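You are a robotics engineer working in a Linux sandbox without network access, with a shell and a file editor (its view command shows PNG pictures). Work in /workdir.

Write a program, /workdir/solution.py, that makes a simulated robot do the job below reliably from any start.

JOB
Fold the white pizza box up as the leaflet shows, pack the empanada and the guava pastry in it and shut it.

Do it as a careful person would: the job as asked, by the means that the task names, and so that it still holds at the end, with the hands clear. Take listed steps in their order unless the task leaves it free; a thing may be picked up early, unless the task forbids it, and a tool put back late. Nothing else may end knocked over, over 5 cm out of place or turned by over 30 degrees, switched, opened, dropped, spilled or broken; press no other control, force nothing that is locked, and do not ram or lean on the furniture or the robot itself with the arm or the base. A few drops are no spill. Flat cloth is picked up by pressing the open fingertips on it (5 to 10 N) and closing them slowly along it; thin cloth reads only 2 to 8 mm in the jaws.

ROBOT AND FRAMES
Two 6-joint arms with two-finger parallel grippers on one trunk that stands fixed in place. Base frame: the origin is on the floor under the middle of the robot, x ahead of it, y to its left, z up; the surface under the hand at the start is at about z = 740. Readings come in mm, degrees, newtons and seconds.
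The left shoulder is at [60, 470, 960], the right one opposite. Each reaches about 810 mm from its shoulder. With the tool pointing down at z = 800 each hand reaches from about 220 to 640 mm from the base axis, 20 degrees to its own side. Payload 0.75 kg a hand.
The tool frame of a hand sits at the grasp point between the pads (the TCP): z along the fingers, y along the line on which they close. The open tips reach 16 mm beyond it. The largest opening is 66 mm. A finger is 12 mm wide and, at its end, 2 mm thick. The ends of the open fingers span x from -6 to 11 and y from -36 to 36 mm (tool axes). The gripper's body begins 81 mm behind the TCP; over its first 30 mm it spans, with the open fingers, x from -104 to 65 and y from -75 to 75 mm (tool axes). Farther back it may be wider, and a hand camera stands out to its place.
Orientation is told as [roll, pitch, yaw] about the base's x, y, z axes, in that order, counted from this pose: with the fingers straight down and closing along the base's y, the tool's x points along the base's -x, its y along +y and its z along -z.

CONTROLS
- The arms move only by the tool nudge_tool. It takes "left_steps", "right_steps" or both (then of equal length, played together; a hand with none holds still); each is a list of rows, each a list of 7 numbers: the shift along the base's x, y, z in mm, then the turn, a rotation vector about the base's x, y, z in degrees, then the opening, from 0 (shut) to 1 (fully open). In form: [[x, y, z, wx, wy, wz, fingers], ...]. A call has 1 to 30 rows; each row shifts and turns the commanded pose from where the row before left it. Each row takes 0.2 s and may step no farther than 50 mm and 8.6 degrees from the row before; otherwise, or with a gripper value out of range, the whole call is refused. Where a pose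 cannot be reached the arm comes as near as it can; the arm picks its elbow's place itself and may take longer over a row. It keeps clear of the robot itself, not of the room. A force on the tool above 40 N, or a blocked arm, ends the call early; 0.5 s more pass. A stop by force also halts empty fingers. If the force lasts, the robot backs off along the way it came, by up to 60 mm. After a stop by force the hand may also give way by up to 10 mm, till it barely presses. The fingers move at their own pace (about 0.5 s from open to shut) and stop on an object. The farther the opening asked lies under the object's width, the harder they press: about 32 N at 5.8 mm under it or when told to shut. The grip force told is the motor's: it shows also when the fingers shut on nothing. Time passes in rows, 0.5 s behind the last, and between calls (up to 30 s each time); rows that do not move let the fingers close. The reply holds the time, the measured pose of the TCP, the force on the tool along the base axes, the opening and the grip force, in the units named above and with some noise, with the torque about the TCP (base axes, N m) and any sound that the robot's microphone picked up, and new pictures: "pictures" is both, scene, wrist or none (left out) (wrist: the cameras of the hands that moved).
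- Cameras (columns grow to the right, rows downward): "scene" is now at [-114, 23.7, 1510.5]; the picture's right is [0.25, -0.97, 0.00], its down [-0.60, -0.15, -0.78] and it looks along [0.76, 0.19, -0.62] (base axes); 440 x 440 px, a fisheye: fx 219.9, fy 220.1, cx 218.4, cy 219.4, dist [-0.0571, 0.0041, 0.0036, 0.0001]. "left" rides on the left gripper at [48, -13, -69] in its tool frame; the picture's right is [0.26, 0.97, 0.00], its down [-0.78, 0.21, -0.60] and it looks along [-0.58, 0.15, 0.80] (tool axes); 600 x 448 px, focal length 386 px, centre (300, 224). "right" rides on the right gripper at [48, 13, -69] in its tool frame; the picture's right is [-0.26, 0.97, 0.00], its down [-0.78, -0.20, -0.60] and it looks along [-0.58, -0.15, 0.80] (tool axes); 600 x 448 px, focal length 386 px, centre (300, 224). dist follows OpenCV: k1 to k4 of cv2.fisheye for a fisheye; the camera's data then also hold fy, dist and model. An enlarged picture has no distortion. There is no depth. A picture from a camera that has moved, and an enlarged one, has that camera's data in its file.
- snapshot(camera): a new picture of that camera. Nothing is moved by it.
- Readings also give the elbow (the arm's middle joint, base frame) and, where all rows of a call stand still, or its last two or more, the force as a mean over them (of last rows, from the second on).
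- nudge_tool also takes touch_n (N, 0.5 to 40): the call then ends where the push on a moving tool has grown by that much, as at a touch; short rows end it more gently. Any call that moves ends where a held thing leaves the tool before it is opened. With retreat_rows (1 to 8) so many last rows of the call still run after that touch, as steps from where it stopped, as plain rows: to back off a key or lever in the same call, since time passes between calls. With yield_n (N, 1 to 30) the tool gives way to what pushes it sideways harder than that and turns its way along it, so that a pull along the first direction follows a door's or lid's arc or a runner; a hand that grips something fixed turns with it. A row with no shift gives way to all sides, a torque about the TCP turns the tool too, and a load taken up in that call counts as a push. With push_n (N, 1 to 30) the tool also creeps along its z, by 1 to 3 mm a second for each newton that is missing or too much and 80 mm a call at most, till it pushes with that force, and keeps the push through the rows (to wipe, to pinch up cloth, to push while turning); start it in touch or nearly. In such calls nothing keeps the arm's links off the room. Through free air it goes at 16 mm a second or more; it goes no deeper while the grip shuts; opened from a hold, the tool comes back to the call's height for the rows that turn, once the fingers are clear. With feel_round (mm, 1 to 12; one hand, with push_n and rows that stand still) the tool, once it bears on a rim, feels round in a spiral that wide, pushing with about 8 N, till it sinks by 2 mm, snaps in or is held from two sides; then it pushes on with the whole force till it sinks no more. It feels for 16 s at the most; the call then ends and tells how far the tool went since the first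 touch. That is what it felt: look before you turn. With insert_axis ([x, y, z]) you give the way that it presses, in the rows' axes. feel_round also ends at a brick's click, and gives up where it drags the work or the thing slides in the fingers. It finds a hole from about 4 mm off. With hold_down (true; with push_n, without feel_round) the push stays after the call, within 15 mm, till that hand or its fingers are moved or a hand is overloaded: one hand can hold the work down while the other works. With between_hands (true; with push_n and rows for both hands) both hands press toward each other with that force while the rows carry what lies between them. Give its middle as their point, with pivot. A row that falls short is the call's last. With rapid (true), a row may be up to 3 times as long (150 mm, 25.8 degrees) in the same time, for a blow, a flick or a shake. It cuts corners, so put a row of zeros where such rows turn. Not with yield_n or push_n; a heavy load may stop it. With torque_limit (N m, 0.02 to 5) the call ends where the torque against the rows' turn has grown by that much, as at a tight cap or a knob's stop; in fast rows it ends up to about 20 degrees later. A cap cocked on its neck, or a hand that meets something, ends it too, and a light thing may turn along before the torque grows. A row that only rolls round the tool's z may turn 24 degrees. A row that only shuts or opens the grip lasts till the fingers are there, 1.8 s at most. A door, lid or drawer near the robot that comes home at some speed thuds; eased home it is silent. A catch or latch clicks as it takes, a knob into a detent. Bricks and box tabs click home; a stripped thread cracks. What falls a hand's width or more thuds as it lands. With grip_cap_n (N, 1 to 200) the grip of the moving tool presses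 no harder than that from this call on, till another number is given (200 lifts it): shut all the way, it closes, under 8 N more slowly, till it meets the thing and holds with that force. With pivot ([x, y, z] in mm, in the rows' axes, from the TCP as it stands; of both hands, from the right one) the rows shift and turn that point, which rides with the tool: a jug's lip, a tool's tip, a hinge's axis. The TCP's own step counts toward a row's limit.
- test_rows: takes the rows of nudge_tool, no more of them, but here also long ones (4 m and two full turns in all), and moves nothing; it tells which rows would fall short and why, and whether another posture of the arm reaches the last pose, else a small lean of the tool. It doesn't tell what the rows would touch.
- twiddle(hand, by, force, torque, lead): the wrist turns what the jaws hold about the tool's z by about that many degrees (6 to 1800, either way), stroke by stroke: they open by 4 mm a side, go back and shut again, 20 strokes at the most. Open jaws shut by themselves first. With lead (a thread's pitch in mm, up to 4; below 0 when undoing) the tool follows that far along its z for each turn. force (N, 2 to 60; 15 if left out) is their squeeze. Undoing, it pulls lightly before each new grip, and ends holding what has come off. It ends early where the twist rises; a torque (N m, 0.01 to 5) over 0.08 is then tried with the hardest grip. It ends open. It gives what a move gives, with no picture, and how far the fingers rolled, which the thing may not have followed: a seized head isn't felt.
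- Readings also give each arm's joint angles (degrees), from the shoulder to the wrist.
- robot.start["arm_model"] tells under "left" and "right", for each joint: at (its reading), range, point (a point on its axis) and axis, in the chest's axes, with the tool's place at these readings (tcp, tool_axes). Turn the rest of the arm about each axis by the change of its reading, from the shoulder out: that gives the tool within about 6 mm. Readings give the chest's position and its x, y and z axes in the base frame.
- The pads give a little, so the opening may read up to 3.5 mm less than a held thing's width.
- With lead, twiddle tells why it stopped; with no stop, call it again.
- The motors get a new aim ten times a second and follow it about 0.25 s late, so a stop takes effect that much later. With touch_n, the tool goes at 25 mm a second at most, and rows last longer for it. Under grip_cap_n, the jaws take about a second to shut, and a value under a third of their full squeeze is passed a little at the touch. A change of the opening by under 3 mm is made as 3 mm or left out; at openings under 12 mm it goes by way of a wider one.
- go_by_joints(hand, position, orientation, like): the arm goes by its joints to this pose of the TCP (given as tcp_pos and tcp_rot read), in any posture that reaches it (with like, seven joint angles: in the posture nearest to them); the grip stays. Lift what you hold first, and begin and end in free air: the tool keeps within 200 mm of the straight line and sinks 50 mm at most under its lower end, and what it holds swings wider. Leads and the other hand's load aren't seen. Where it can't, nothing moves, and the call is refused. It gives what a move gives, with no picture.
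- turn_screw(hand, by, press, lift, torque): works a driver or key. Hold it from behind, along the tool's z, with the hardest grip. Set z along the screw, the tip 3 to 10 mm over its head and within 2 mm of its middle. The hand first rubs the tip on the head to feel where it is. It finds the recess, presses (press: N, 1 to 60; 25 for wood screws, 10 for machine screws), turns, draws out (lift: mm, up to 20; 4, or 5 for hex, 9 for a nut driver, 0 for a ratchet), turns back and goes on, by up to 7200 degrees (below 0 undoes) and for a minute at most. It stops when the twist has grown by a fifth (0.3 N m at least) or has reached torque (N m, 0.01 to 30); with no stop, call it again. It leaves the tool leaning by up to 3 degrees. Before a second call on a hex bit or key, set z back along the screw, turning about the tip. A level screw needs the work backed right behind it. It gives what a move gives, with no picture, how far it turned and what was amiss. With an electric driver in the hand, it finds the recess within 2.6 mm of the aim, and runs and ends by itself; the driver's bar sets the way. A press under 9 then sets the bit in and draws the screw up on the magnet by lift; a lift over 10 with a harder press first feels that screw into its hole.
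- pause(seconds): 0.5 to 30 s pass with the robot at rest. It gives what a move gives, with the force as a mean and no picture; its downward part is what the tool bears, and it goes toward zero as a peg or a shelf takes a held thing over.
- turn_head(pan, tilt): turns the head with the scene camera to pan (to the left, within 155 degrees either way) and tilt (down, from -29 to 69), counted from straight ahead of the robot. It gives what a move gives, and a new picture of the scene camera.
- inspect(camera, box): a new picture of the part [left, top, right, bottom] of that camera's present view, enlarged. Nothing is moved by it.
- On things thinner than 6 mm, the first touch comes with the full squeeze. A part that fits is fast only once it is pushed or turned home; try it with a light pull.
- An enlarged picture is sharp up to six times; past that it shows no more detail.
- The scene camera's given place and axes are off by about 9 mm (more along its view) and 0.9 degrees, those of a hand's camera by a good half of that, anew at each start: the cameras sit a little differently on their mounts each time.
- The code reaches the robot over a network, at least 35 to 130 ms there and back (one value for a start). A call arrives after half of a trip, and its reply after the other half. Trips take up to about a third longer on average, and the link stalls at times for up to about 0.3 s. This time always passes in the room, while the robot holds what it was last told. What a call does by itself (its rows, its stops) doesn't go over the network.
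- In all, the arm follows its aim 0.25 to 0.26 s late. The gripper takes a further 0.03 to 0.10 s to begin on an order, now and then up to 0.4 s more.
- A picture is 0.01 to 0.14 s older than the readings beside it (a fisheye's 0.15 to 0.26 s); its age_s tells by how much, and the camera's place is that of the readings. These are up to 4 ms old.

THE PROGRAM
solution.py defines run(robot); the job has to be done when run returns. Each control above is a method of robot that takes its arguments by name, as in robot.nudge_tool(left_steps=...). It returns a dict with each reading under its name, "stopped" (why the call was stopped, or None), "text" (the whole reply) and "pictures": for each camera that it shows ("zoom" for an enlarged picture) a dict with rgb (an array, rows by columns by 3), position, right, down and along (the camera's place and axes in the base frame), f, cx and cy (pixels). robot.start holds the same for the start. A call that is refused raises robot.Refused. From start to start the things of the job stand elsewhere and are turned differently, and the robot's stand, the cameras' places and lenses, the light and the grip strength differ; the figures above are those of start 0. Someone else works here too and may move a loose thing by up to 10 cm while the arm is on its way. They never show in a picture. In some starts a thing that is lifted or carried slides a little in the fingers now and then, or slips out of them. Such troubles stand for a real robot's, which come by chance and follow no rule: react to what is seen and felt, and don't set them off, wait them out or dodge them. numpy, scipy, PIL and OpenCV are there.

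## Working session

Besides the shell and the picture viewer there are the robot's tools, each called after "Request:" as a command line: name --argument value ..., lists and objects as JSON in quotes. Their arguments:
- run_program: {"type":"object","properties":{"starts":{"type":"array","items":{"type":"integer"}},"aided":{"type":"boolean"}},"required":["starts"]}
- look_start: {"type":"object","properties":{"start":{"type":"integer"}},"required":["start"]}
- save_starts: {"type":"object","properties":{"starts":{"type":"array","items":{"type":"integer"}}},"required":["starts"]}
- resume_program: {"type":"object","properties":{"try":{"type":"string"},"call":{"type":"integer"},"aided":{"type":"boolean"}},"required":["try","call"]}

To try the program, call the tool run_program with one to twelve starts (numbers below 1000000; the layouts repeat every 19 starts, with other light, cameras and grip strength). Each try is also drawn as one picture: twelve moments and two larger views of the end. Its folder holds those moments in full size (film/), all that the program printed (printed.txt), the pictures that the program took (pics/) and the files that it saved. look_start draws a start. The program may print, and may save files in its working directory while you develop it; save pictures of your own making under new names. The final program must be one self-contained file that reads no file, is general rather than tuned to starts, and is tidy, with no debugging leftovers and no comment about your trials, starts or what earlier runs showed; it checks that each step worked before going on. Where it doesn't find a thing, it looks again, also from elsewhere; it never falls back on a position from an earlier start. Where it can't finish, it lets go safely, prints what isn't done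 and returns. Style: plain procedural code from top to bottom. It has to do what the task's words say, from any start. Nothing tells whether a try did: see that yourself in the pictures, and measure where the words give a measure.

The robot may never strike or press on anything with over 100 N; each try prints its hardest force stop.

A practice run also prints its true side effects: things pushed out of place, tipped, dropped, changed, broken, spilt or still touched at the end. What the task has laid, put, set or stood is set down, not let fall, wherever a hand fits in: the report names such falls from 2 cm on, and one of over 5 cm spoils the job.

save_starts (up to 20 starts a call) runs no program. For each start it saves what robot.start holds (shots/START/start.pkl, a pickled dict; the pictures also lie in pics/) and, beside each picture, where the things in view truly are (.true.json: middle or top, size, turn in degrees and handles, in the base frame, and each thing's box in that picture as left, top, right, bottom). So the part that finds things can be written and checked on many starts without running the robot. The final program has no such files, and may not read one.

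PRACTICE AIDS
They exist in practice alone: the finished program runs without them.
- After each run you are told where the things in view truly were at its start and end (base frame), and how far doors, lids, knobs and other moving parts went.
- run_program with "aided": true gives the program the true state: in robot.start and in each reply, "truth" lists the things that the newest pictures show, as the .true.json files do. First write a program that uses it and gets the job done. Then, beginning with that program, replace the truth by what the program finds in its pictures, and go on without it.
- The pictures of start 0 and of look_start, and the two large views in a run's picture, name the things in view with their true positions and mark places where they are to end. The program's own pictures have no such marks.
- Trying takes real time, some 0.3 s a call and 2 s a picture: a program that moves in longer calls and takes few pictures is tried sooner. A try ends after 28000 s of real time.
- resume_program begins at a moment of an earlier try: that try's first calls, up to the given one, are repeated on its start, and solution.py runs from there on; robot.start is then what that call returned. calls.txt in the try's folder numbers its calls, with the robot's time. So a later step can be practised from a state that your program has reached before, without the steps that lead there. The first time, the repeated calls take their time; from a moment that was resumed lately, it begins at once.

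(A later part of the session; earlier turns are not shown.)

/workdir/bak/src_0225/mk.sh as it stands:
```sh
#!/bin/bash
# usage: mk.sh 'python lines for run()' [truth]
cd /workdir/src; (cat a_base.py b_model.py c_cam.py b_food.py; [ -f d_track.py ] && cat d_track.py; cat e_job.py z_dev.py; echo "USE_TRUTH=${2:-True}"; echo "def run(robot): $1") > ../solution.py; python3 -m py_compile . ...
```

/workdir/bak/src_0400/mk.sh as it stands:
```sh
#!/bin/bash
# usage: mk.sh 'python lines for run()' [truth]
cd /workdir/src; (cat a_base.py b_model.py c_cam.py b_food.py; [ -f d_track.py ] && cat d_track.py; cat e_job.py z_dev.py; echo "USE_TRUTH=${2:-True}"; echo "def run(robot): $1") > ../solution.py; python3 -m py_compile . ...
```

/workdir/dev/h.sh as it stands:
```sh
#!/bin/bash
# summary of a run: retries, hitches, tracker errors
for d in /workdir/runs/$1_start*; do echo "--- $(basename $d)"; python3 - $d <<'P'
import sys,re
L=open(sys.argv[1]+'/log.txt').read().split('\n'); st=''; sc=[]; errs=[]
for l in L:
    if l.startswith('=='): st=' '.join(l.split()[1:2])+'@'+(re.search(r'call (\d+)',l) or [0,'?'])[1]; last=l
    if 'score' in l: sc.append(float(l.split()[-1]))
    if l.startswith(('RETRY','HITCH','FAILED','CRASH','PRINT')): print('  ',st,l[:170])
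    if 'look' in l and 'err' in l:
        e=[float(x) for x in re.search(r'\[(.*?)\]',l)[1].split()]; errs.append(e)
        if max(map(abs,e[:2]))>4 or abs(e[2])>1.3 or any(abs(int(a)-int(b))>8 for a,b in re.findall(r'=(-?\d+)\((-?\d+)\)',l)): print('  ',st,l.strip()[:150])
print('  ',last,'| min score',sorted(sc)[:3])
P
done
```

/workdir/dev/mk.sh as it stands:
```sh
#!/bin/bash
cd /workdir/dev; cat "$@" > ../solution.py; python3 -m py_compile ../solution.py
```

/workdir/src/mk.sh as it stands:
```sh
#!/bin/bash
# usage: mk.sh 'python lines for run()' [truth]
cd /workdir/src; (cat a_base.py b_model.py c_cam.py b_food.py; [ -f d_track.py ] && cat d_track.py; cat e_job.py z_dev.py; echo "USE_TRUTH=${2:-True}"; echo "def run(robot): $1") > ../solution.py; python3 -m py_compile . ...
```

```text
truly, parts that move: white pizza box back wall turns from 90 (shut) to 0 (open) degrees: -0 at the start, -0 to 0.2 on the way, 0 at the end; white pizza box inner wall turns from 90 (shut) to 0 (open) degrees: 0 at the start, 0 to 0 on the way, -0 at the end; white pizza box right front ear turns from 90 (shut) to 0 (open) degrees: -0 at the start, -11.3 to 0.1 on the way, -0.3 at the end; white pizza box wall top turns from 90 (shut) to 0 (open) degrees: -0 at the start, -0 to 0.8 on the way, 0.4 at the end; white pizza box right back ear turns from 90 (shut) to 0 (open) degrees: 0 at the start, -11.3 to 0.1 on the way, -0.3 at the end; white pizza box left back ear turns from 90 (shut) to 0 (open) degrees: 0 at the start, -27.5 to 0.2 on the way, -11.5 at the end; white pizza box lid turns from 90 (shut) to 0 (open) degrees: 0 at the start, -0.2 to 0.1 on the way, -0 at the end; white pizza box front wall turns from 90 (shut) to 0 (open) degrees: -0 at the start, -0.1 to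 0.8 on the way, 0.2 at the end
Could not yet fold the near front ear.
Could not yet fold the near front ear.
Could not yet fold the near front ear.
Could not yet fold the near front ear.
Not done: fold the near front ear, fold the far front ear, fold the near back ear, fold the far back ear, raise the front wall, crease its ridge, roll the front wall in, crease the far back ear, crease the near back ear, loosen the lid, raise the back wall, fold the near wing, fold the far wing, fold the flap, pack the empanada, pack the guava pastry, shut the lid

start 103: the program ran to its end; ended at 653 s after 302 calls; force stops 0; side effects: none; picture: runs/094_start103/film.png
truly, at the start (base frame, mm): white pizza box middle [331.0, 32.0, 741.0], turned -17.0 degrees; empanada middle [445.0, -243.0, 755.0], turned 108.0 degrees; white pizza box inside top [332.0, 33.0, 743.0], turned -17.0 degrees; guava pastry middle [348.0, -264.0, 755.0], turned 98.0 degrees; white pizza box left side middle [230.0, 62.0, 741.0], turned to 0.0 degrees (shut 90.0, open 0.0); white pizza box front wall middle [299.0, -74.0, 741.0], turned to -0.0 degrees (shut 90.0, open 0.0); white pizza box wall top middle [291.0, -101.0, 741.0], turned to -0.0 degrees (shut 90.0, open 0.0); white pizza box back wall middle [363.0, 138.0, 741.0], turned to -0.0 degrees (shut 90.0, open 0.0); white pizza box left back ear middle [262.0, 168.0, 741.0], turned to 0.0 degrees (shut 90.0, open 0.0); small baking sheet middle [397.0, -253.0, 744.0], turned 102.0 degrees; white pizza box right side middle [432.0, 1.0, 741.0], turned to 0.0 degrees (shut 90.0, open 0.0); white pizza box inner wall middle [283.0, -126.0, 741.0], turned to 0.0 degrees (shut 90.0, open 0.0); white pizza box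 right front ear middle [400.0, -107.0, 741.0], turned to -0.0 degrees (shut 90.0, open 0.0); white pizza box right back ear middle [464.0, 107.0, 741.0], turned to 0.0 degrees (shut 90.0, open 0.0); white pizza box lid middle [394.0, 239.0, 741.0], turned to 0.0 degrees (shut 90.0, open 0.0); white pizza box left lid wing middle [303.0, 269.0, 741.0], turned to 0.0 degrees (shut 90.0, open 0.0)
truly, at the end (base frame, mm): white pizza box middle [324.0, 76.0, 741.0], turned 0.0 degrees; empanada middle [359.0, 79.0, 754.0], turned 92.0 degrees; white pizza box inside top [324.0, 78.0, 743.0], turned 0.0 degrees; small baking sheet middle [396.0, -253.0, 744.0], turned 102.0 degrees; white pizza box back wall middle [324.0, 164.0, 766.0], turned to 87.4 degrees (shut 90.0, open 0.0); white pizza box right back ear middle [379.0, 160.0, 766.0], turned to 89.6 degrees (shut 90.0, open 0.0); white pizza box left back ear middle [269.0, 159.0, 766.0], turned to 89.4 degrees (shut 90.0, open 0.0); white pizza box lid middle [324.0, 83.0, 788.0], turned to 93.5 degrees (shut 90.0, open 0.0); sauce lid middle [430.0, 652.0, 754.0], turned -90.0 degrees; white pizza box right lid wing middle [402.0, 81.0, 769.0], turned to 89.5 degrees (shut 90.0, open 0.0); white pizza box left lid wing middle [247.0, 80.0, 769.0], turned to 88.0 degrees (shut 90.0, open 0.0); white pizza box right side middle [406.0, 76.0, 766.0], turned to 89.6 degrees (shut 90.0, open 0.0); white pizza box left side middle [243.0, 76.0, 766.0], turned to 89.6 degrees (shut 90.0, open 0.0); drying board middle [435.0, 690.0, 751.0], turned -90.0 degrees; white pizza box wall top middle [325.0, -8.0, 790.0], turned to 80.6 degrees (shut 90.0, open 0.0); pot divider middle [485.0, 690.0, 766.0], turned -90.0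 degrees
truly, parts that move: white pizza box left side turns from 90 (shut) to 0 (open) degrees: 0 at the start, 0 to 145.9 on the way, 89.6 at the end; white pizza box front wall turns from 90 (shut) to 0 (open) degrees: -0 at the start, -2.7 to 91 on the way, 89.5 at the end; white pizza box wall top turns from 90 (shut) to 0 (open) degrees: -0 at the start, -0.2 to 98.6 on the way, 80.6 at the end; white pizza box back wall turns from 90 (shut) to 0 (open) degrees: -0 at the start, -0.2 to 90.5 on the way, 87.4 at the end; white pizza box left back ear turns from 90 (shut) to 0 (open) degrees: 0 at the start, -27.1 to 144.3 on the way, 89.4 at the end; white pizza box right side turns from 90 (shut) to 0 (open) degrees: 0 at the start, 0 to 142.1 on the way, 89.6 at the end; white pizza box inner wall turns from 90 (shut) to 0 (open) degrees: 0 at the start, 0 to 110.8 on the way, 98.4 at the end; white pizza box right front ear turns from 90 (shut) to 0 (open) degrees: -0 at the start, -16.7 to 143 on the way, 89.6 at the end
Could not yet pack the guava pastry: the pastry has been moved
The box is folded, packed and shut.

start 104: the program ran to its end; ended at 894 s after 418 calls; force stops 0; side effects: none; picture: runs/094_start104/film.png
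truly, at the start (base frame, mm): white pizza box middle [366.0, 150.0, 741.0], turned -13.0 degrees; empanada middle [306.0, -184.0, 755.0], turned -84.0 degrees; white pizza box inside top [367.0, 152.0, 743.0], turned -13.0 degrees; guava pastry middle [406.0, -183.0, 755.0], turned -94.0 degrees; small baking sheet middle [356.0, -184.0, 744.0], turned -90.0 degrees; white pizza box inner wall middle [330.0, -11.0, 741.0], turned to 0.0 degrees (shut 90.0, open 0.0); white pizza box wall top middle [336.0, 16.0, 741.0], turned to -0.0 degrees (shut 90.0, open 0.0); white pizza box front wall middle [342.0, 42.0, 741.0], turned to -0.0 degrees (shut 90.0, open 0.0); white pizza box right front ear middle [444.0, 17.0, 741.0], turned to -0.0 degrees (shut 90.0, open 0.0); white pizza box left side middle [263.0, 174.0, 741.0], turned to 0.0 degrees (shut 90.0, open 0.0); white pizza box left front ear middle [239.0, 64.0, 741.0], turned to -0.0 degrees (shut 90.0, open 0.0); white pizza box right side middle [469.0, 127.0, 741.0], turned to 0.0 degrees (shut 90.0, open 0.0); white pizza box back wall middle [391.0, 258.0, 741.0], turned to -0.0 degrees (shut 90.0, open 0.0); white pizza box left back ear middle [288.0, 281.0, 741.0], turned to 0.0 degrees (shut 90.0, open 0.0); white pizza box right back ear middle [494.0, 235.0, 741.0], turned to 0.0 degrees (shut 90.0, open 0.0); white pizza box lid middle [414.0, 361.0, 741.0], turned to 0.0 degrees (shut 90.0, open 0.0)
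truly, at the end (base frame, mm): white pizza box middle [326.0, 29.0, 741.0], turned -2.0 degrees; empanada middle [293.0, 28.0, 754.0], turned -92.0 degrees; white pizza box inside top [326.0, 31.0, 743.0], turned -2.0 degrees; guava pastry middle [357.0, 30.0, 754.0], turned -92.0 degrees; white pizza box lid flap middle [329.0, 110.0, 951.0], turned to 43.6 degrees (shut 90.0, open 0.0); small baking sheet middle [357.0, -184.0, 744.0], turned -90.0 degrees; white pizza box lid middle [330.0, 136.0, 859.0], turned to 48.9 degrees (shut 90.0, open 0.0); white pizza box right lid wing middle [407.0, 115.0, 859.0], turned to 88.2 degrees (shut 90.0, open 0.0); white pizza box left lid wing middle [251.0, 120.0, 859.0], turned to 87.6 degrees (shut 90.0, open 0.0); white pizza box wall top middle [323.0, -54.0, 790.0], turned to 82.4 degrees (shut 90.0, open 0.0); white pizza box front wall middle [323.0, -57.0, 766.0], turned to 89.4 degrees (shut 90.0, open 0.0); white pizza box back wall middle [330.0, 132.0, 760.0], turned to 49.0 degrees (shut 90.0, open 0.0); white pizza box right front ear middle [376.0, -56.0, 766.0], turned to 89.6 degrees (shut 90.0, open 0.0); white pizza box inner wall middle [324.0, -50.0, 767.0], turned to 96.7 degrees (shut 90.0, open 0.0); white pizza box left front ear middle [271.0, -52.0, 766.0], turned to 89.6 degrees (shut 90.0, open 0.0); white pizza box right back ear middle [384.0, 111.0, 766.0], turned to 88.9 degrees (shut 90.0, open 0.0)
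truly, parts that move: white pizza box inner wall turns from 90 (shut) to 0 (open) degrees: 0 at the start, 0 to 110.9 on the way, 96.7 at the end; white pizza box wall top turns from 90 (shut) to 0 (open) degrees: -0 at the start, -0.4 to 97.6 on the way, 82.4 at the end; white pizza box front wall turns from 90 (shut) to 0 (open) degrees: -0 at the start, -0.9 to 90.5 on the way, 89.4 at the end; white pizza box right front ear turns from 90 (shut) to 0 (open) degrees: -0 at the start, -10.7 to 139.1 on the way, 89.6 at the end; white pizza box left side turns from 90 (shut) to 0 (open) degrees: 0 at the start, 0 to 146.6 on the way, 88.9 at the end; white pizza box left front ear turns from 90 (shut) to 0 (open) degrees: -0 at the start, -27.9 to 143.8 on the way, 89.6 at the end; white pizza box right side turns from 90 (shut) to 0 (open) degrees: 0 at the start, 0 to 139.7 on the way, 88.9 at the end; white pizza box back wall turns from 90 (shut) to 0 (open) degrees: -0 at the start, -0.7 to 91.1 on the way, 49 at the end
Could not yet pack the empanada: stopped in row 7 (right hand): the held thing left the tool; the commanded pose is now the measured one
Could not yet shut the lid.
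Could not yet shut the lid: the flap does not go in
Could not yet shut the lid: the flap does not go in
Could not yet shut the lid: the flap does not go in
Not done: shut the lid

start 105: the program ran to its end; ended at 679 s after 311 calls; force stops 1, the hardest at 40 N; side effects: none; picture: runs/094_start105/film.png
truly, at the start (base frame, mm): white pizza box middle [367.0, 1.0, 741.0], turned 6.0 degrees; empanada middle [392.0, -307.0, 755.0], turned 102.0 degrees; white pizza box inside top [367.0, 3.0, 743.0], turned 6.0 degrees; guava pastry middle [293.0, -318.0, 755.0], turned 92.0 degrees; white pizza box left side middle [262.0, -11.0, 741.0], turned to 0.0 degrees (shut 90.0, open 0.0); white pizza box back wall middle [355.0, 111.0, 741.0], turned to -0.0 degrees (shut 90.0, open 0.0); white pizza box front wall middle [380.0, -109.0, 741.0], turned to -0.0 degrees (shut 90.0, open 0.0); white pizza box right side middle [472.0, 13.0, 741.0], turned to 0.0 degrees (shut 90.0, open 0.0); small baking sheet middle [342.0, -313.0, 744.0], turned 96.0 degrees; white pizza box left back ear middle [250.0, 99.0, 741.0], turned to 0.0 degrees (shut 90.0, open 0.0); white pizza box wall top middle [383.0, -136.0, 741.0], turned to -0.0 degrees (shut 90.0, open 0.0); white pizza box left front ear middle [275.0, -122.0, 741.0], turned to -0.0 degrees (shut 90.0, open 0.0); white pizza box right back ear middle [460.0, 122.0, 741.0], turned to 0.0 degrees (shut 90.0, open 0.0); white pizza box right front ear middle [485.0, -99.0, 741.0], turned to -0.0 degrees (shut 90.0, open 0.0); white pizza box inner wall middle [386.0, -163.0, 741.0], turned to 0.0 degrees (shut 90.0, open 0.0); pizza box leaflet middle [632.0, -28.0, 873.0], turned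 -75.0 degrees
truly, at the end (base frame, mm): white pizza box middle [330.0, 66.0, 741.0], turned 1.0 degrees; white pizza box inside top [330.0, 68.0, 743.0], turned 1.0 degrees; small baking sheet middle [346.0, -311.0, 744.0], turned 96.0 degrees; white pizza box back wall middle [328.0, 154.0, 766.0], turned to 87.3 degrees (shut 90.0, open 0.0); sauce lid middle [380.0, 602.0, 754.0], turned -90.0 degrees; white pizza box right back ear middle [383.0, 151.0, 766.0], turned to 89.4 degrees (shut 90.0, open 0.0); white pizza box left back ear middle [274.0, 149.0, 766.0], turned to 89.4 degrees (shut 90.0, open 0.0); pot divider middle [435.0, 640.0, 766.0], turned -90.0 degrees; drying board middle [385.0, 640.0, 751.0], turned -90.0 degrees; white pizza box lid middle [330.0, 74.0, 790.0], turned to 92.1 degrees (shut 90.0, open 0.0); sauce tub middle [380.0, 678.0, 763.0], turned -90.0 degrees; white pizza box right lid wing middle [407.0, 72.0, 772.0], turned to 88.7 degrees (shut 90.0, open 0.0); white pizza box right side middle [412.0, 68.0, 766.0], turned to 89.6 degrees (shut 90.0, open 0.0); white pizza box left lid wing middle [253.0, 69.0, 772.0], turned to 88.4 degrees (shut 90.0, open 0.0); carrier lid middle [205.0, 660.0, 748.0], turned -90.0 degrees; white pizza box left side middle [249.0, 65.0, 766.0], turned to 89.6 degrees (shut 90.0, open 0.0)
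truly, parts that move: white pizza box left side turns from 90 (shut) to 0 (open) degrees: 0 at the start, 0 to 146.3 on the way, 89.6 at the end; white pizza box back wall turns from 90 (shut) to 0 (open) degrees: -0 at the start, -0.7 to 90.5 on the way, 87.3 at the end; white pizza box front wall turns from 90 (shut) to 0 (open) degrees: -0 at the start, -2.8 to 90.4 on the way, 89.5 at the end; white pizza box right side turns from 90 (shut) to 0 (open) degrees: 0 at the start, 0 to 142.9 on the way, 89.6 at the end; white pizza box left back ear turns from 90 (shut) to 0 (open) degrees: 0 at the start, -27.9 to 146.1 on the way, 89.4 at the end; white pizza box wall top turns from 90 (shut) to 0 (open) degrees: -0 at the start, -0 to 97.7 on the way, 81.5 at the end; white pizza box left front ear turns from 90 (shut) to 0 (open) degrees: -0 at the start, -27.9 to 141.1 on the way, 89.6 at the end; white pizza box right back ear turns from 90 (shut) to 0 (open) degrees: 0 at the start, -18.7 to 155.3 on the way, 89.4 at the end
Could not yet loosen the lid: stopped in row 3 (left hand): the force on the tool passed its limit at 40 N (the readings are from after the stop); the commanded pose is now the measured one
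The box is folded, packed and shut.

start 106: the program ran to its end; ended at 643 s after 306 calls; force stops 0; side effects: none; picture: runs/094_start106/film.png
truly, at the start (base frame, mm): white pizza box middle [260.0, 144.0, 741.0], turned -3.0 degrees; empanada middle [298.0, -145.0, 755.0], turned -84.0 degrees; white pizza box inside top [260.0, 145.0, 743.0], turned -3.0 degrees; guava pastry middle [398.0, -146.0, 755.0], turned -94.0 degrees; white pizza box right side middle [366.0, 139.0, 741.0], turned to 0.0 degrees (shut 90.0, open 0.0); small baking sheet middle [348.0, -146.0, 744.0], turned -90.0 degrees; white pizza box right front ear middle [360.0, 26.0, 741.0], turned to -0.0 degrees (shut 90.0, open 0.0); white pizza box front wall middle [255.0, 33.0, 741.0], turned to -0.0 degrees (shut 90.0, open 0.0); white pizza box right back ear middle [370.0, 249.0, 741.0], turned to 0.0 degrees (shut 90.0, open 0.0); white pizza box back wall middle [265.0, 254.0, 741.0], turned to -0.0 degrees (shut 90.0, open 0.0); white pizza box inner wall middle [253.0, -21.0, 741.0], turned to 0.0 degrees (shut 90.0, open 0.0); pizza box leaflet middle [613.0, 124.0, 873.0], turned -87.0 degrees; white pizza box right lid wing middle [365.0, 358.0, 741.0], turned to 0.0 degrees (shut 90.0, open 0.0); white pizza box lid middle [270.0, 360.0, 741.0], turned to 0.0 degrees (shut 90.0, open 0.0); white pizza box lid flap middle [274.0, 460.0, 741.0], turned to 0.0 degrees (shut 90.0, open 0.0)
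truly, at the end (base frame, mm): white pizza box middle [331.0, 73.0, 741.0], turned 0.0 degrees; empanada middle [298.0, 69.0, 754.0], turned -92.0 degrees; white pizza box inside top [331.0, 75.0, 743.0], turned 0.0 degrees; guava pastry middle [363.0, 71.0, 754.0], turned -91.0 degrees; white pizza box back wall middle [331.0, 161.0, 766.0], turned to 87.4 degrees (shut 90.0, open 0.0); small baking sheet middle [347.0, -146.0, 744.0], turned -90.0 degrees; white pizza box right back ear middle [386.0, 156.0, 766.0], turned to 89.4 degrees (shut 90.0, open 0.0); white pizza box left back ear middle [277.0, 157.0, 766.0], turned to 89.4 degrees (shut 90.0, open 0.0); white pizza box lid middle [331.0, 80.0, 789.0], turned to 93.1 degrees (shut 90.0, open 0.0); white pizza box right lid wing middle [408.0, 77.0, 770.0], turned to 88.6 degrees (shut 90.0, open 0.0); white pizza box left lid wing middle [253.0, 78.0, 770.0], turned to 88.2 degrees (shut 90.0, open 0.0); white pizza box right side middle [412.0, 73.0, 766.0], turned to 89.6 degrees (shut 90.0, open 0.0); white pizza box left side middle [249.0, 73.0, 766.0], turned to 89.6 degrees (shut 90.0, open 0.0); white pizza box wall top middle [330.0, -11.0, 790.0], turned to 80.9 degrees (shut 90.0, open 0.0); white pizza box front wall middle [330.0, -14.0, 766.0], turned to 89.5 degrees (shut 90.0, open 0.0); white pizza box inner wall middle [330.0, -7.0, 767.0], turned to 98.1 degrees (shut 90.0, open 0.0)
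truly, parts that move: white pizza box right side turns from 90 (shut) to 0 (open) degrees: 0 at the start, 0 to 141.2 on the way, 89.6 at the end; white pizza box right front ear turns from 90 (shut) to 0 (open) degrees: -0 at the start, -14 to 140.3 on the way, 89.7 at the end; white pizza box front wall turns from 90 (shut) to 0 (open) degrees: -0 at the start, -3 to 90.5 on the way, 89.5 at the end; white pizza box right back ear turns from 90 (shut) to 0 (open) degrees: 0 at the start, -14 to 154.2 on the way, 89.4 at the end; white pizza box back wall turns from 90 (shut) to 0 (open) degrees: -0 at the start, -0.2 to 90.6 on the way, 87.4 at the end; white pizza box inner wall turns from 90 (shut) to 0 (open) degrees: 0 at the start, 0 to 110.9 on the way, 98.1 at the end; white pizza box right lid wing turns from 90 (shut) to 0 (open) degrees: 0 at the start, 0 to 150 on the way, 88.6 at the end; white pizza box lid turns from 90 (shut) to 0 (open) degrees: 0 at the start, -0.3 to 95.2 on the way, 93.1 at the end
Could not yet loosen the lid.
Could not yet loosen the lid.
The box is folded, packed and shut.

start 107: the program ran to its end; ended at 663 s after 306 calls; force stops 0; side effects: none; picture: runs/094_start107/film.png
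truly, at the start (base frame, mm): white pizza box middle [401.0, 3.0, 741.0], turned -3.0 degrees; empanada middle [391.0, -322.0, 755.0], turned -77.0 degrees; white pizza box inside top [401.0, 4.0, 743.0], turned -3.0 degrees; guava pastry middle [490.0, -311.0, 755.0], turned -87.0 degrees; white pizza box left side middle [295.0, 9.0, 741.0], turned to 0.0 degrees (shut 90.0, open 0.0); white pizza box front wall middle [394.0, -108.0, 741.0], turned to -0.0 degrees (shut 90.0, open 0.0); white pizza box left front ear middle [289.0, -103.0, 741.0], turned to -0.0 degrees (shut 90.0, open 0.0); white pizza box back wall middle [407.0, 113.0, 741.0], turned to -0.0 degrees (shut 90.0, open 0.0); white pizza box wall top middle [393.0, -135.0, 741.0], turned to -0.0 degrees (shut 90.0, open 0.0); white pizza box left back ear middle [302.0, 119.0, 741.0], turned to 0.0 degrees (shut 90.0, open 0.0); white pizza box right side middle [506.0, -4.0, 741.0], turned to 0.0 degrees (shut 90.0, open 0.0); white pizza box inner wall middle [391.0, -162.0, 741.0], turned to 0.0 degrees (shut 90.0, open 0.0); white pizza box right front ear middle [500.0, -116.0, 741.0], turned to -0.0 degrees (shut 90.0, open 0.0); white pizza box right back ear middle [513.0, 107.0, 741.0], turned to 0.0 degrees (shut 90.0, open 0.0); small baking sheet middle [441.0, -317.0, 744.0], turned -83.0 degrees; white pizza box lid middle [413.0, 219.0, 741.0], turned to 0.0 degrees (shut 90.0, open 0.0)
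truly, at the end (base frame, mm): white pizza box middle [329.0, 67.0, 741.0], turned 3.0 degrees; white pizza box inside top [329.0, 69.0, 743.0], turned 3.0 degrees; small baking sheet middle [444.0, -316.0, 744.0], turned -83.0 degrees; white pizza box back wall middle [324.0, 155.0, 766.0], turned to 87.4 degrees (shut 90.0, open 0.0); white pizza box right back ear middle [379.0, 154.0, 766.0], turned to 89.4 degrees (shut 90.0, open 0.0); white pizza box left back ear middle [270.0, 147.0, 766.0], turned to 89.4 degrees (shut 90.0, open 0.0); carrier lid middle [305.0, 660.0, 748.0], turned -90.0 degrees; white pizza box lid middle [329.0, 74.0, 788.0], turned to 93.9 degrees (shut 90.0, open 0.0); drying board middle [485.0, 640.0, 751.0], turned -90.0 degrees; white pizza box right lid wing middle [407.0, 76.0, 769.0], turned to 88.2 degrees (shut 90.0, open 0.0); white pizza box right side middle [411.0, 72.0, 766.0], turned to 89.6 degrees (shut 90.0, open 0.0); white pizza box left lid wing middle [252.0, 67.0, 769.0], turned to 88.8 degrees (shut 90.0, open 0.0); sauce tub middle [480.0, 678.0, 763.0], turned -90.0 degrees; white pizza box left side middle [248.0, 62.0, 766.0], turned to 89.6 degrees (shut 90.0, open 0.0); white pizza box wall top middle [334.0, -16.0, 790.0], turned to 80.8 degrees (shut 90.0, open 0.0); white pizza box front wall middle [335.0, -20.0, 766.0], turned to 89.5 degrees (shut 90.0, open 0.0)
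truly, parts that move: white pizza box left side turns from 90 (shut) to 0 (open) degrees: 0 at the start, 0 to 147 on the way, 89.6 at the end; white pizza box front wall turns from 90 (shut) to 0 (open) degrees: -0 at the start, -2.6 to 90.5 on the way, 89.5 at the end; white pizza box left front ear turns from 90 (shut) to 0 (open) degrees: -0 at the start, -28.8 to 145.2 on the way, 89.8 at the end; white pizza box back wall turns from 90 (shut) to 0 (open) degrees: -0 at the start, -0.3 to 90.6 on the way, 87.4 at the end; white pizza box wall top turns from 90 (shut) to 0 (open) degrees: -0 at the start, -0 to 97.3 on the way, 80.8 at the end; white pizza box left back ear turns from 90 (shut) to 0 (open) degrees: 0 at the start, -28.8 to 147.1 on the way, 89.4 at the end; white pizza box right side turns from 90 (shut) to 0 (open) degrees: 0 at the start, 0 to 141.5 on the way, 89.6 at the end; white pizza box inner wall turns from 90 (shut) to 0 (open) degrees: 0 at the start, 0 to 111.4 on the way, 98.2 at the end
The box is folded, packed and shut.

start 108: the program ran to its end; ended at 773 s after 371 calls; force stops 1, the hardest at 40 N; side effects: none; picture: runs/094_start108/film.png
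truly, at the start (base frame, mm): white pizza box middle [297.0, 134.0, 741.0], turned 18.0 degrees; empanada middle [475.0, -210.0, 755.0], turned -72.0 degrees; white pizza box inside top [297.0, 136.0, 743.0], turned 18.0 degrees; guava pastry middle [573.0, -189.0, 755.0], turned -82.0 degrees; white pizza box right side middle [398.0, 166.0, 741.0], turned to 0.0 degrees (shut 90.0, open 0.0); white pizza box front wall middle [331.0, 29.0, 741.0], turned to -0.0 degrees (shut 90.0, open 0.0); white pizza box wall top middle [340.0, 2.0, 741.0], turned to -0.0 degrees (shut 90.0, open 0.0); white pizza box right front ear middle [432.0, 59.0, 741.0], turned to -0.0 degrees (shut 90.0, open 0.0); white pizza box back wall middle [263.0, 239.0, 741.0], turned to -0.0 degrees (shut 90.0, open 0.0); white pizza box inner wall middle [348.0, -23.0, 741.0], turned to 0.0 degrees (shut 90.0, open 0.0); white pizza box right back ear middle [364.0, 271.0, 741.0], turned to 0.0 degrees (shut 90.0, open 0.0); white pizza box left front ear middle [231.0, -5.0, 741.0], turned to -0.0 degrees (shut 90.0, open 0.0); white pizza box lid middle [231.0, 340.0, 741.0], turned to -0.0 degrees (shut 90.0, open 0.0); white pizza box right lid wing middle [321.0, 372.0, 741.0], turned to 0.0 degrees (shut 90.0, open 0.0); pizza box leaflet middle [660.0, 212.0, 873.0], turned -84.0 degrees; white pizza box lid flap middle [200.0, 436.0, 741.0], turned to 0.0 degrees (shut 90.0, open 0.0)
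truly, at the end (base frame, mm): white pizza box middle [327.0, 81.0, 741.0], turned 0.0 degrees; empanada middle [294.0, 86.0, 754.0], turned -93.0 degrees; white pizza box inside top [327.0, 83.0, 743.0], turned 0.0 degrees; guava pastry middle [358.0, 88.0, 754.0], turned -92.0 degrees; white pizza box back wall middle [328.0, 169.0, 766.0], turned to 87.5 degrees (shut 90.0, open 0.0); white pizza box right back ear middle [382.0, 164.0, 766.0], turned to 89.9 degrees (shut 90.0, open 0.0); white pizza box left back ear middle [273.0, 165.0, 766.0], turned to 89.4 degrees (shut 90.0, open 0.0); small baking sheet middle [524.0, -199.0, 744.0], turned -78.0 degrees; white pizza box lid middle [327.0, 88.0, 788.0], turned to 93.4 degrees (shut 90.0, open 0.0); white pizza box right lid wing middle [404.0, 85.0, 770.0], turned to 89.1 degrees (shut 90.0, open 0.0); white pizza box left lid wing middle [249.0, 86.0, 770.0], turned to 87.8 degrees (shut 90.0, open 0.0); white pizza box right side middle [409.0, 81.0, 766.0], turned to 89.6 degrees (shut 90.0, open 0.0); white pizza box left side middle [245.0, 82.0, 766.0], turned to 89.6 degrees (shut 90.0, open 0.0); sauce lid middle [430.0, 702.0, 754.0], turned -90.0 degrees; white pizza box wall top middle [326.0, -2.0, 790.0], turned to 81.2 degrees (shut 90.0, open 0.0); pizza box leaflet middle [661.0, 212.0, 873.0], turned -84.0 degrees
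truly, parts that move: white pizza box right side turns from 90 (shut) to 0 (open) degrees: 0 at the start, 0 to 141.7 on the way, 89.6 at the end; white pizza box front wall turns from 90 (shut) to 0 (open) degrees: -0 at the start, -0.9 to 91.1 on the way, 89.5 at the end; white pizza box wall top turns from 90 (shut) to 0 (open) degrees: -0 at the start, -0.2 to 98.6 on the way, 81.2 at the end; white pizza box right front ear turns from 90 (shut) to 0 (open) degrees: -0 at the start, -14.9 to 139.3 on the way, 89.6 at the end; white pizza box back wall turns from 90 (shut) to 0 (open) degrees: -0 at the start, -0.6 to 90.5 on the way, 87.5 at the end; white pizza box inner wall turns from 90 (shut) to 0 (open) degrees: 0 at the start, 0 to 110.2 on the way, 97.8 at the end; white pizza box right back ear turns from 90 (shut) to 0 (open) degrees: 0 at the start, -14.9 to 156 on the way, 89.9 at the end; white pizza box left front ear turns from 90 (shut) to 0 (open) degrees: -0 at the start, -27.3 to 144.5 on the way, 89.6 at the end
Could not yet fold the near side wall: the box does not slide to its place
Could not yet loosen the lid: stopped in row 3 (left hand): the force on the tool passed its limit at 40 N (the readings are from after the stop); the commanded pose is now the measured one
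The box is folded, packed and shut.

start 109: the program ran to its end; ended at 712 s after 338 calls; force stops 1, the hardest at 40 N; side effects: none; picture: runs/094_start109/film.png
truly, at the start (base frame, mm): white pizza box middle [499.0, 170.0, 741.0], turned -13.0 degrees; empanada middle [415.0, -122.0, 755.0], turned -108.0 degrees; white pizza box inside top [500.0, 172.0, 743.0], turned -13.0 degrees; guava pastry middle [506.0, -162.0, 755.0], turned -118.0 degrees; small baking sheet middle [460.0, -142.0, 744.0], turned -114.0 degrees; white pizza box inner wall middle [461.0, 9.0, 741.0], turned to 0.0 degrees (shut 90.0, open 0.0); white pizza box left side middle [397.0, 194.0, 741.0], turned to 0.0 degrees (shut 90.0, open 0.0); white pizza box left front ear middle [371.0, 85.0, 741.0], turned to -0.0 degrees (shut 90.0, open 0.0); white pizza box wall top middle [468.0, 35.0, 741.0], turned to -0.0 degrees (shut 90.0, open 0.0); white pizza box front wall middle [474.0, 62.0, 741.0], turned to -0.0 degrees (shut 90.0, open 0.0); white pizza box left back ear middle [422.0, 301.0, 741.0], turned to 0.0 degrees (shut 90.0, open 0.0); white pizza box back wall middle [525.0, 278.0, 741.0], turned to -0.0 degrees (shut 90.0, open 0.0); white pizza box right front ear middle [576.0, 36.0, 741.0], turned to -0.0 degrees (shut 90.0, open 0.0); white pizza box left lid wing middle [457.0, 405.0, 741.0], turned to 0.0 degrees (shut 90.0, open 0.0); white pizza box right side middle [602.0, 146.0, 741.0], turned to 0.0 degrees (shut 90.0, open 0.0)
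truly, at the end (base frame, mm): white pizza box middle [329.0, 72.0, 741.0], turned 1.0 degrees; empanada middle [297.0, 67.0, 754.0], turned -91.0 degrees; white pizza box inside top [329.0, 73.0, 743.0], turned 1.0 degrees; guava pastry middle [361.0, 69.0, 754.0], turned -89.0 degrees; white pizza box back wall middle [327.0, 159.0, 766.0], turned to 87.3 degrees (shut 90.0, open 0.0); white pizza box right back ear middle [382.0, 157.0, 766.0], turned to 89.4 degrees (shut 90.0, open 0.0); white pizza box left back ear middle [273.0, 154.0, 766.0], turned to 89.4 degrees (shut 90.0, open 0.0); small baking sheet middle [461.0, -154.0, 744.0], turned -109.0 degrees; white pizza box lid middle [329.0, 79.0, 790.0], turned to 92.6 degrees (shut 90.0, open 0.0); white pizza box right lid wing middle [407.0, 78.0, 771.0], turned to 87.9 degrees (shut 90.0, open 0.0); white pizza box right side middle [411.0, 74.0, 766.0], turned to 89.6 degrees (shut 90.0, open 0.0); white pizza box left lid wing middle [252.0, 74.0, 771.0], turned to 90.1 degrees (shut 90.0, open 0.0); white pizza box left side middle [248.0, 70.0, 766.0], turned to 89.6 degrees (shut 90.0, open 0.0); white pizza box wall top middle [331.0, -12.0, 790.0], turned to 81.1 degrees (shut 90.0, open 0.0); white pizza box front wall middle [331.0, -15.0, 766.0], turned to 89.5 degrees (shut 90.0, open 0.0); white pizza box left front ear middle [279.0, -13.0, 766.0], turned to 89.6 degrees (shut 90.0, open 0.0)
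truly, parts that move: white pizza box inner wall turns from 90 (shut) to 0 (open) degrees: 0 at the start, 0 to 110.3 on the way, 97.9 at the end; white pizza box left side turns from 90 (shut) to 0 (open) degrees: 0 at the start, 0 to 148.7 on the way, 89.6 at the end; white pizza box left front ear turns from 90 (shut) to 0 (open) degrees: -0 at the start, -36.6 to 143.7 on the way, 89.6 at the end; white pizza box wall top turns from 90 (shut) to 0 (open) degrees: -0 at the start, -0.4 to 98.7 on the way, 81.1 at the end; white pizza box front wall turns from 90 (shut) to 0 (open) degrees: -0 at the start, -3.9 to 90.8 on the way, 89.5 at the end; white pizza box left back ear turns from 90 (shut) to 0 (open) degrees: 0 at the start, -36.6 to 151.4 on the way, 89.4 at the end; white pizza box back wall turns from 90 (shut) to 0 (open) degrees: -0 at the start, -0.8 to 90.6 on the way, 87.3 at the end; white pizza box right front ear turns from 90 (shut) to 0 (open) degrees: -0 at the start, -10.9 to 138.5 on the way, 89.7 at the end
Could not yet loosen the lid.
Could not yet loosen the lid: stopped in row 3 (left hand): the force on the tool passed its limit at 40 N (the readings are from after the stop); the commanded pose is now the measured one
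The box is folded, packed and shut.
```

```bash
cd /workdir; for d in runs/094_start*; do echo "-- $d"; cut -c1-200 $d/printed.txt; done
```

```text
-- runs/094_start100
Could not yet loosen the lid.
Could not yet pack the empanada: stopped in row 14 (right hand): the held thing left the tool; the commanded pose is now the measured one
Could not yet pack the guava pastry: the pastry has been moved
The box is folded, packed and shut.
-- runs/094_start101
The box is folded, packed and shut.
-- runs/094_start102
Could not yet fold the near front ear.
Could not yet fold the near front ear.
Could not yet fold the near front ear.
Could not yet fold the near front ear.
Not done: fold the near front ear, fold the far front ear, fold the near back ear, fold the far back ear, raise the front wall, crease its ridge, roll the front wall in, crease the far back ear, creas
-- runs/094_start103
Could not yet pack the guava pastry: the pastry has been moved
The box is folded, packed and shut.
-- runs/094_start104
Could not yet pack the empanada: stopped in row 7 (right hand): the held thing left the tool; the commanded pose is now the measured one
Could not yet shut the lid.
Could not yet shut the lid: the flap does not go in
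Could not yet shut the lid: the flap does not go in
Could not yet shut the lid: the flap does not go in
Not done: shut the lid
-- runs/094_start105
Could not yet loosen the lid: stopped in row 3 (left hand): the force on the tool passed its limit at 40 N (the readings are from after the stop); the commanded pose is now the measured one
The box is folded, packed and shut.
-- runs/094_start106
Could not yet loosen the lid.
Could not yet loosen the lid.
The box is folded, packed and shut.
-- runs/094_start107
The box is folded, packed and shut.
-- runs/094_start108
Could not yet fold the near side wall: the box does not slide to its place
Could not yet loosen the lid: stopped in row 3 (left hand): the force on the tool passed its limit at 40 N (the readings are from after the stop); the commanded pose is now the measured one
The box is folded, packed and shut.
-- runs/094_start109
Could not yet loosen the lid.
Could not yet loosen the lid: stopped in row 3 (left hand): the force on the tool passed its limit at 40 N (the readings are from after the stop); the commanded pose is now the measured one
The box is folded, packed and shut.
```

```bash
cd /workdir; ls runs/094_start102 runs/094_start102/pics | tr '\n' ' ' | cut -c1-900; echo; tail -22 runs/094_start102/calls.txt | cut -c1-110; cd src; ./mk.sh "dev_run(robot,None,19,3)" False
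```

```text
runs/094_start102: calls.txt film film.png pics printed.txt solution.py  runs/094_start102/pics: 000_left.json 000_left.png 000_right.json 000_right.png 000_scene.json 000_scene.png 003_scene.json 003_scene.png 004_zoom.json 004_zoom.png 005_zoom.json 005_zoom.png 013_zoom.json 013_zoom.png 015_zoom.json 015_zoom.png 016_left.json 016_left.png 016_right.json 016_right.png 017_left.json 017_left.png 017_right.json 017_right.png 019_left.json 019_left.png 019_right.json 019_right.png 022_zoom.json 022_zoom.png 023_zoom.json 023_zoom.png 026_zoom.json 026_zoom.png 043_zoom.json 043_zoom.png 044_zoom.json 044_zoom.png 052_zoom.json 052_zoom.png 055_zoom.json 055_zoom.png 071_zoom.json 071_zoom.png 074_zoom.json 074_zoom.png 082_zoom.json 082_zoom.png 083_zoom.json 083_zoom.png 086_zoom.json 086_zoom.png 093_zoom.json 093_zoom.png 094_zoom.json 094_zoom.png 097_zoom.json 097_zoom.png 104_zoom

77 193.7 s pause
78 195.3 s nudge_tool
79 198.7 s nudge_tool
80 198.8 s inspect
81 199.5 s inspect
82 203.3 s nudge_tool
83 204.2 s nudge_tool
84 204.2 s inspect
85 208.7 s nudge_tool
86 212.3 s nudge_tool
87 219.9 s pause
88 221.7 s nudge_tool
89 225.2 s nudge_tool
90 225.2 s inspect
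91 227.2 s nudge_tool
92 228.6 s nudge_tool
93 229.6 s nudge_tool
94 230.4 s go_by_joints
95 231.8 s nudge_tool
96 233.2 s nudge_tool
97 234.4 s nudge_tool
98 235.2 s go_by_joints
```

Request:
run_program --starts '[102,104,109]' --aided true

```text
start 102: the program ran to its end; ended at 742 s after 341 calls; force stops 0; side effects: none; picture: runs/095_start102/film.png
truly, at the start (base frame, mm): white pizza box middle [339.0, 181.0, 741.0], turned -19.0 degrees; empanada middle [492.0, -68.0, 755.0], turned 139.0 degrees; white pizza box inside top [339.0, 183.0, 743.0], turned -19.0 degrees; guava pastry middle [418.0, -136.0, 755.0], turned 129.0 degrees; white pizza box back wall middle [375.0, 286.0, 741.0], turned to -0.0 degrees (shut 90.0, open 0.0); white pizza box inner wall middle [285.0, 25.0, 741.0], turned to 0.0 degrees (shut 90.0, open 0.0); small baking sheet middle [455.0, -102.0, 744.0], turned 133.0 degrees; white pizza box right front ear middle [402.0, 41.0, 741.0], turned to -0.0 degrees (shut 90.0, open 0.0); white pizza box wall top middle [294.0, 51.0, 741.0], turned to -0.0 degrees (shut 90.0, open 0.0); white pizza box right back ear middle [474.0, 251.0, 741.0], turned to 0.0 degrees (shut 90.0, open 0.0); white pizza box left back ear middle [275.0, 320.0, 741.0], turned to 0.0 degrees (shut 90.0, open 0.0); white pizza box lid middle [409.0, 386.0, 741.0], turned to 0.0 degrees (shut 90.0, open 0.0); white pizza box front wall middle [303.0, 77.0, 741.0], turned to -0.0 degrees (shut 90.0, open 0.0); white pizza box right side middle [439.0, 147.0, 741.0], turned to 0.0 degrees (shut 90.0, open 0.0); white pizza box left side middle [239.0, 216.0, 741.0], turned to 0.0 degrees (shut 90.0, open 0.0); white pizza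 box right lid wing middle [501.0, 357.0, 741.0], turned to 0.0 degrees (shut 90.0, open 0.0)
truly, at the end (base frame, mm): white pizza box middle [330.0, 66.0, 741.0], turned 1.0 degrees; empanada middle [364.0, 65.0, 754.0], turned 92.0 degrees; white pizza box inside top [330.0, 68.0, 743.0], turned 1.0 degrees; guava pastry middle [298.0, 66.0, 754.0], turned 91.0 degrees; white pizza box back wall middle [328.0, 154.0, 766.0], turned to 87.4 degrees (shut 90.0, open 0.0); white pizza box right back ear middle [383.0, 150.0, 766.0], turned to 89.5 degrees (shut 90.0, open 0.0); white pizza box left back ear middle [274.0, 148.0, 766.0], turned to 89.4 degrees (shut 90.0, open 0.0); white pizza box lid middle [330.0, 73.0, 788.0], turned to 93.5 degrees (shut 90.0, open 0.0); small baking sheet middle [455.0, -101.0, 744.0], turned 133.0 degrees; white pizza box right lid wing middle [407.0, 71.0, 770.0], turned to 88.1 degrees (shut 90.0, open 0.0); white pizza box right side middle [411.0, 67.0, 766.0], turned to 89.6 degrees (shut 90.0, open 0.0); white pizza box left lid wing middle [252.0, 69.0, 770.0], turned to 87.8 degrees (shut 90.0, open 0.0); white pizza box left side middle [248.0, 64.0, 766.0], turned to 89.6 degrees (shut 90.0, open 0.0); white pizza box wall top middle [331.0, -18.0, 790.0], turned to 80.7 degrees (shut 90.0, open 0.0); white pizza box front wall middle [331.0, -21.0, 766.0], turned to 89.5 degrees (shut 90.0, open 0.0); pizza box leaflet middle [710.0, 271.0, 873.0], turned -90.0 degrees
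truly, parts that move: white pizza box back wall turns from 90 (shut) to 0 (open) degrees: -0 at the start, -0.3 to 90.6 on the way, 87.4 at the end; white pizza box inner wall turns from 90 (shut) to 0 (open) degrees: 0 at the start, 0 to 111.2 on the way, 98.4 at the end; white pizza box right front ear turns from 90 (shut) to 0 (open) degrees: -0 at the start, -18.6 to 140.2 on the way, 89.6 at the end; white pizza box wall top turns from 90 (shut) to 0 (open) degrees: -0 at the start, -0 to 97.8 on the way, 80.7 at the end; white pizza box right back ear turns from 90 (shut) to 0 (open) degrees: 0 at the start, -18.6 to 156.9 on the way, 89.5 at the end; white pizza box left back ear turns from 90 (shut) to 0 (open) degrees: 0 at the start, -31.6 to 148.6 on the way, 89.4 at the end; white pizza box lid turns from 90 (shut) to 0 (open) degrees: 0 at the start, -0.2 to 93.6 on the way, 93.5 at the end; white pizza box front wall turns from 90 (shut) to 0 (open) degrees: -0 at the start, -3.4 to 91.2 on the way, 89.5 at the end

start 104: the program ran to its end; ended at 676 s after 307 calls; force stops 0; side effects: none; picture: runs/095_start104/film.png
truly, at the start (base frame, mm): white pizza box middle [366.0, 150.0, 741.0], turned -13.0 degrees; empanada middle [306.0, -184.0, 755.0], turned -84.0 degrees; white pizza box inside top [367.0, 152.0, 743.0], turned -13.0 degrees; guava pastry middle [406.0, -183.0, 755.0], turned -94.0 degrees; small baking sheet middle [356.0, -184.0, 744.0], turned -90.0 degrees; white pizza box inner wall middle [330.0, -11.0, 741.0], turned to 0.0 degrees (shut 90.0, open 0.0); white pizza box wall top middle [336.0, 16.0, 741.0], turned to -0.0 degrees (shut 90.0, open 0.0); white pizza box front wall middle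 [342.0, 42.0, 741.0], turned to -0.0 degrees (shut 90.0, open 0.0); white pizza box right front ear middle [444.0, 17.0, 741.0], turned to -0.0 degrees (shut 90.0, open 0.0); white pizza box left side middle [263.0, 174.0, 741.0], turned to 0.0 degrees (shut 90.0, open 0.0); white pizza box left front ear middle [239.0, 64.0, 741.0], turned to -0.0 degrees (shut 90.0, open 0.0); white pizza box right side middle [469.0, 127.0, 741.0], turned to 0.0 degrees (shut 90.0, open 0.0); white pizza box back wall middle [391.0, 258.0, 741.0], turned to -0.0 degrees (shut 90.0, open 0.0); white pizza box left back ear middle [288.0, 281.0, 741.0], turned to 0.0 degrees (shut 90.0, open 0.0); white pizza box right back ear middle [494.0, 235.0, 741.0], turned to 0.0 degrees (shut 90.0, open 0.0); white pizza box lid middle [414.0, 361.0, 741.0], turned to 0.0 degrees (shut 90.0, open 0.0)
truly, at the end (base frame, mm): white pizza box middle [332.0, 69.0, 741.0], turned 1.0 degrees; white pizza box inside top [332.0, 71.0, 743.0], turned 1.0 degrees; guava pastry middle [364.0, 71.0, 754.0], turned -89.0 degrees; small baking sheet middle [357.0, -184.0, 744.0], turned -90.0 degrees; white pizza box back wall middle [330.0, 156.0, 766.0], turned to 88.8 degrees (shut 90.0, open 0.0); white pizza box right back ear middle [385.0, 153.0, 766.0], turned to 91.3 degrees (shut 90.0, open 0.0); white pizza box left back ear middle [276.0, 151.0, 766.0], turned to 89.5 degrees (shut 90.0, open 0.0); white pizza box lid middle [332.0, 75.0, 786.0], turned to 93.5 degrees (shut 90.0, open 0.0); white pizza box right lid wing middle [409.0, 75.0, 768.0], turned to 90.4 degrees (shut 90.0, open 0.0); white pizza box right side middle [414.0, 71.0, 766.0], turned to 89.6 degrees (shut 90.0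, open 0.0); white pizza box left lid wing middle [255.0, 71.0, 768.0], turned to 87.8 degrees (shut 90.0, open 0.0); white pizza box left side middle [251.0, 67.0, 766.0], turned to 89.6 degrees (shut 90.0, open 0.0); white pizza box wall top middle [335.0, -14.0, 790.0], turned to 81.0 degrees (shut 90.0, open 0.0); sauce lid middle [430.0, 702.0, 754.0], turned -90.0 degrees; white pizza box front wall middle [335.0, -17.0, 766.0], turned to 89.5 degrees (shut 90.0, open 0.0); white pizza box left front ear middle [282.0, -15.0, 766.0], turned to 89.6 degrees (shut 90.0, open 0.0)
truly, parts that move: white pizza box inner wall turns from 90 (shut) to 0 (open) degrees: 0 at the start, 0 to 111.2 on the way, 98 at the end; white pizza box wall top turns from 90 (shut) to 0 (open) degrees: -0 at the start, -0.4 to 98.7 on the way, 81 at the end; white pizza box front wall turns from 90 (shut) to 0 (open) degrees: -0 at the start, -3.1 to 90.5 on the way, 89.5 at the end; white pizza box right front ear turns from 90 (shut) to 0 (open) degrees: -0 at the start, -18.6 to 143.9 on the way, 89.6 at the end; white pizza box left side turns from 90 (shut) to 0 (open) degrees: 0 at the start, 0 to 147.1 on the way, 89.6 at the end; white pizza box left front ear turns from 90 (shut) to 0 (open) degrees: -0 at the start, -29.5 to 142.9 on the way, 89.6 at the end; white pizza box right side turns from 90 (shut) to 0 (open) degrees: 0 at the start, 0 to 142.8 on the way, 89.6 at the end; white pizza box back wall turns from 90 (shut) to 0 (open) degrees: -0 at the start, -0.6 to 90.5 on the way, 88.8 at the end

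start 109: the program ran to its end; ended at 316 s after 108 calls; force stops 0; side effects: none; picture: runs/095_start109/film.png
truly, at the start (base frame, mm): white pizza box middle [499.0, 170.0, 741.0], turned -13.0 degrees; empanada middle [415.0, -122.0, 755.0], turned -108.0 degrees; white pizza box inside top [500.0, 172.0, 743.0], turned -13.0 degrees; guava pastry middle [506.0, -162.0, 755.0], turned -118.0 degrees; small baking sheet middle [460.0, -142.0, 744.0], turned -114.0 degrees; white pizza box inner wall middle [461.0, 9.0, 741.0], turned to 0.0 degrees (shut 90.0, open 0.0); white pizza box left side middle [397.0, 194.0, 741.0], turned to 0.0 degrees (shut 90.0, open 0.0); white pizza box left front ear middle [371.0, 85.0, 741.0], turned to -0.0 degrees (shut 90.0, open 0.0); white pizza box wall top middle [468.0, 35.0, 741.0], turned to -0.0 degrees (shut 90.0, open 0.0); white pizza box front wall middle [474.0, 62.0, 741.0], turned to -0.0 degrees (shut 90.0, open 0.0); white pizza box left back ear middle [422.0, 301.0, 741.0], turned to 0.0 degrees (shut 90.0, open 0.0); white pizza box back wall middle [525.0, 278.0, 741.0], turned to -0.0 degrees (shut 90.0, open 0.0); white pizza box right front ear middle [576.0, 36.0, 741.0], turned to -0.0 degrees (shut 90.0, open 0.0); white pizza box left lid wing middle [457.0, 405.0, 741.0], turned to 0.0 degrees (shut 90.0, open 0.0); white pizza box right side middle [602.0, 146.0, 741.0], turned to 0.0 degrees (shut 90.0, open 0.0)
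truly, at the end (base frame, mm): white pizza box middle [319.0, -259.0, 746.0], turned 1.0 degrees; empanada middle [415.0, -122.0, 755.0], turned -108.0 degrees; white pizza box inside top [318.0, -257.0, 748.0], turned 1.0 degrees; guava pastry middle [506.0, -162.0, 755.0], turned -118.0 degrees; white pizza box right front ear middle [401.0, -369.0, 788.0], turned to -6.0 degrees (shut 90.0, open 0.0); white pizza box front wall middle [322.0, -369.0, 745.0], turned to -1.4 degrees (shut 90.0, open 0.0); white pizza box wall top middle [323.0, -397.0, 744.0], turned to 0.5 degrees (shut 90.0, open 0.0); white pizza box inner wall middle [323.0, -424.0, 744.0], turned to 0.1 degrees (shut 90.0, open 0.0); white pizza box right side middle [395.0, -257.0, 788.0], turned to 83.7 degrees (shut 90.0, open 0.0); white pizza box left front ear middle [219.0, -373.0, 721.0], turned to -0.8 degrees (shut 90.0, open 0.0); white pizza box left side middle [216.0, -261.0, 722.0], turned to -0.3 degrees (shut 90.0, open 0.0); white pizza box right back ear middle [395.0, -147.0, 789.0], turned to -6.0 degrees (shut 90.0, open 0.0); white pizza box back wall middle [316.0, -148.0, 746.0], turned to -0.6 degrees (shut 90.0, open 0.0); small baking sheet middle [460.0, -142.0, 744.0], turned -114.0 degrees; white pizza box left back ear middle [213.0, -151.0, 723.0], turned to -0.2 degrees (shut 90.0, open 0.0); white pizza box lid middle [314.0, -42.0, 745.0], turned to -0.5 degrees (shut 90.0, open 0.0)
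truly, parts that move: white pizza box inner wall turns from 90 (shut) to 0 (open) degrees: 0 at the start, 0 to 0.4 on the way, 0.1 at the end; white pizza box left side turns from 90 (shut) to 0 (open) degrees: 0 at the start, -0.3 to 0.1 on the way, -0.3 at the end; white pizza box left front ear turns from 90 (shut) to 0 (open) degrees: -0 at the start, -0.8 to 0.1 on the way, -0.8 at the end; white pizza box wall top turns from 90 (shut) to 0 (open) degrees: -0 at the start, -0.3 to 3.7 on the way, 0.5 at the end; white pizza box front wall turns from 90 (shut) to 0 (open) degrees: -0 at the start, -1.4 to 5.4 on the way, -1.4 at the end; white pizza box left back ear turns from 90 (shut) to 0 (open) degrees: 0 at the start, -0.2 to 0.1 on the way, -0.2 at the end; white pizza box back wall turns from 90 (shut) to 0 (open) degrees: -0 at the start, -0.6 to 5.4 on the way, -0.6 at the end; white pizza box right front ear turns from 90 (shut) to 0 (open) degrees: -0 at the start, -19 to -0 on the way, -6 at the end
```

```bash
cd /workdir; dev/h.sh 095 | cut -c1-140
```

```text
--- 095_start102
   2@40 RETRY fold the near side wall
   3@80 look look_again:2 err [-1.  -0.1  0.3] RBE=-0(-6) LFE=2(-14)
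   17@275 HITCH pack the empanada pack:23 stopped in row 5 (right hand): the held thing left the tool; the commanded pose is now the measure
   17@275 RETRY pack the empanada
   19@321 look shut_lid:26 err [1.1 4.6 0.2] BW=93(87) LID=50(56)
   == END call 341 t 741.70 05:04:57 | min score [0.17, 0.19, 0.2]
--- 095_start104
   12@199 RETRY loosen the lid
   == END call 307 t 675.20 05:02:12 | min score [0.22, 0.24, 0.25]
--- 095_start109
   2@45 HITCH fold the near side wall slide:11 the box is not to be seen
   2@45 RETRY fold the near side wall
   2@45 HITCH fold the near side wall let_go:9 the box is not to be seen
   2@45 RETRY fold the near side wall
   2@45 HITCH fold the near side wall let_go:9 the box is not to be seen
   2@45 FAILED fold the near side wall
   == 2 fold the near side wall call 45 t 96.30 cpu 6.81 04:40:38 | min score [-0.04, -0.03, 0.0]
```

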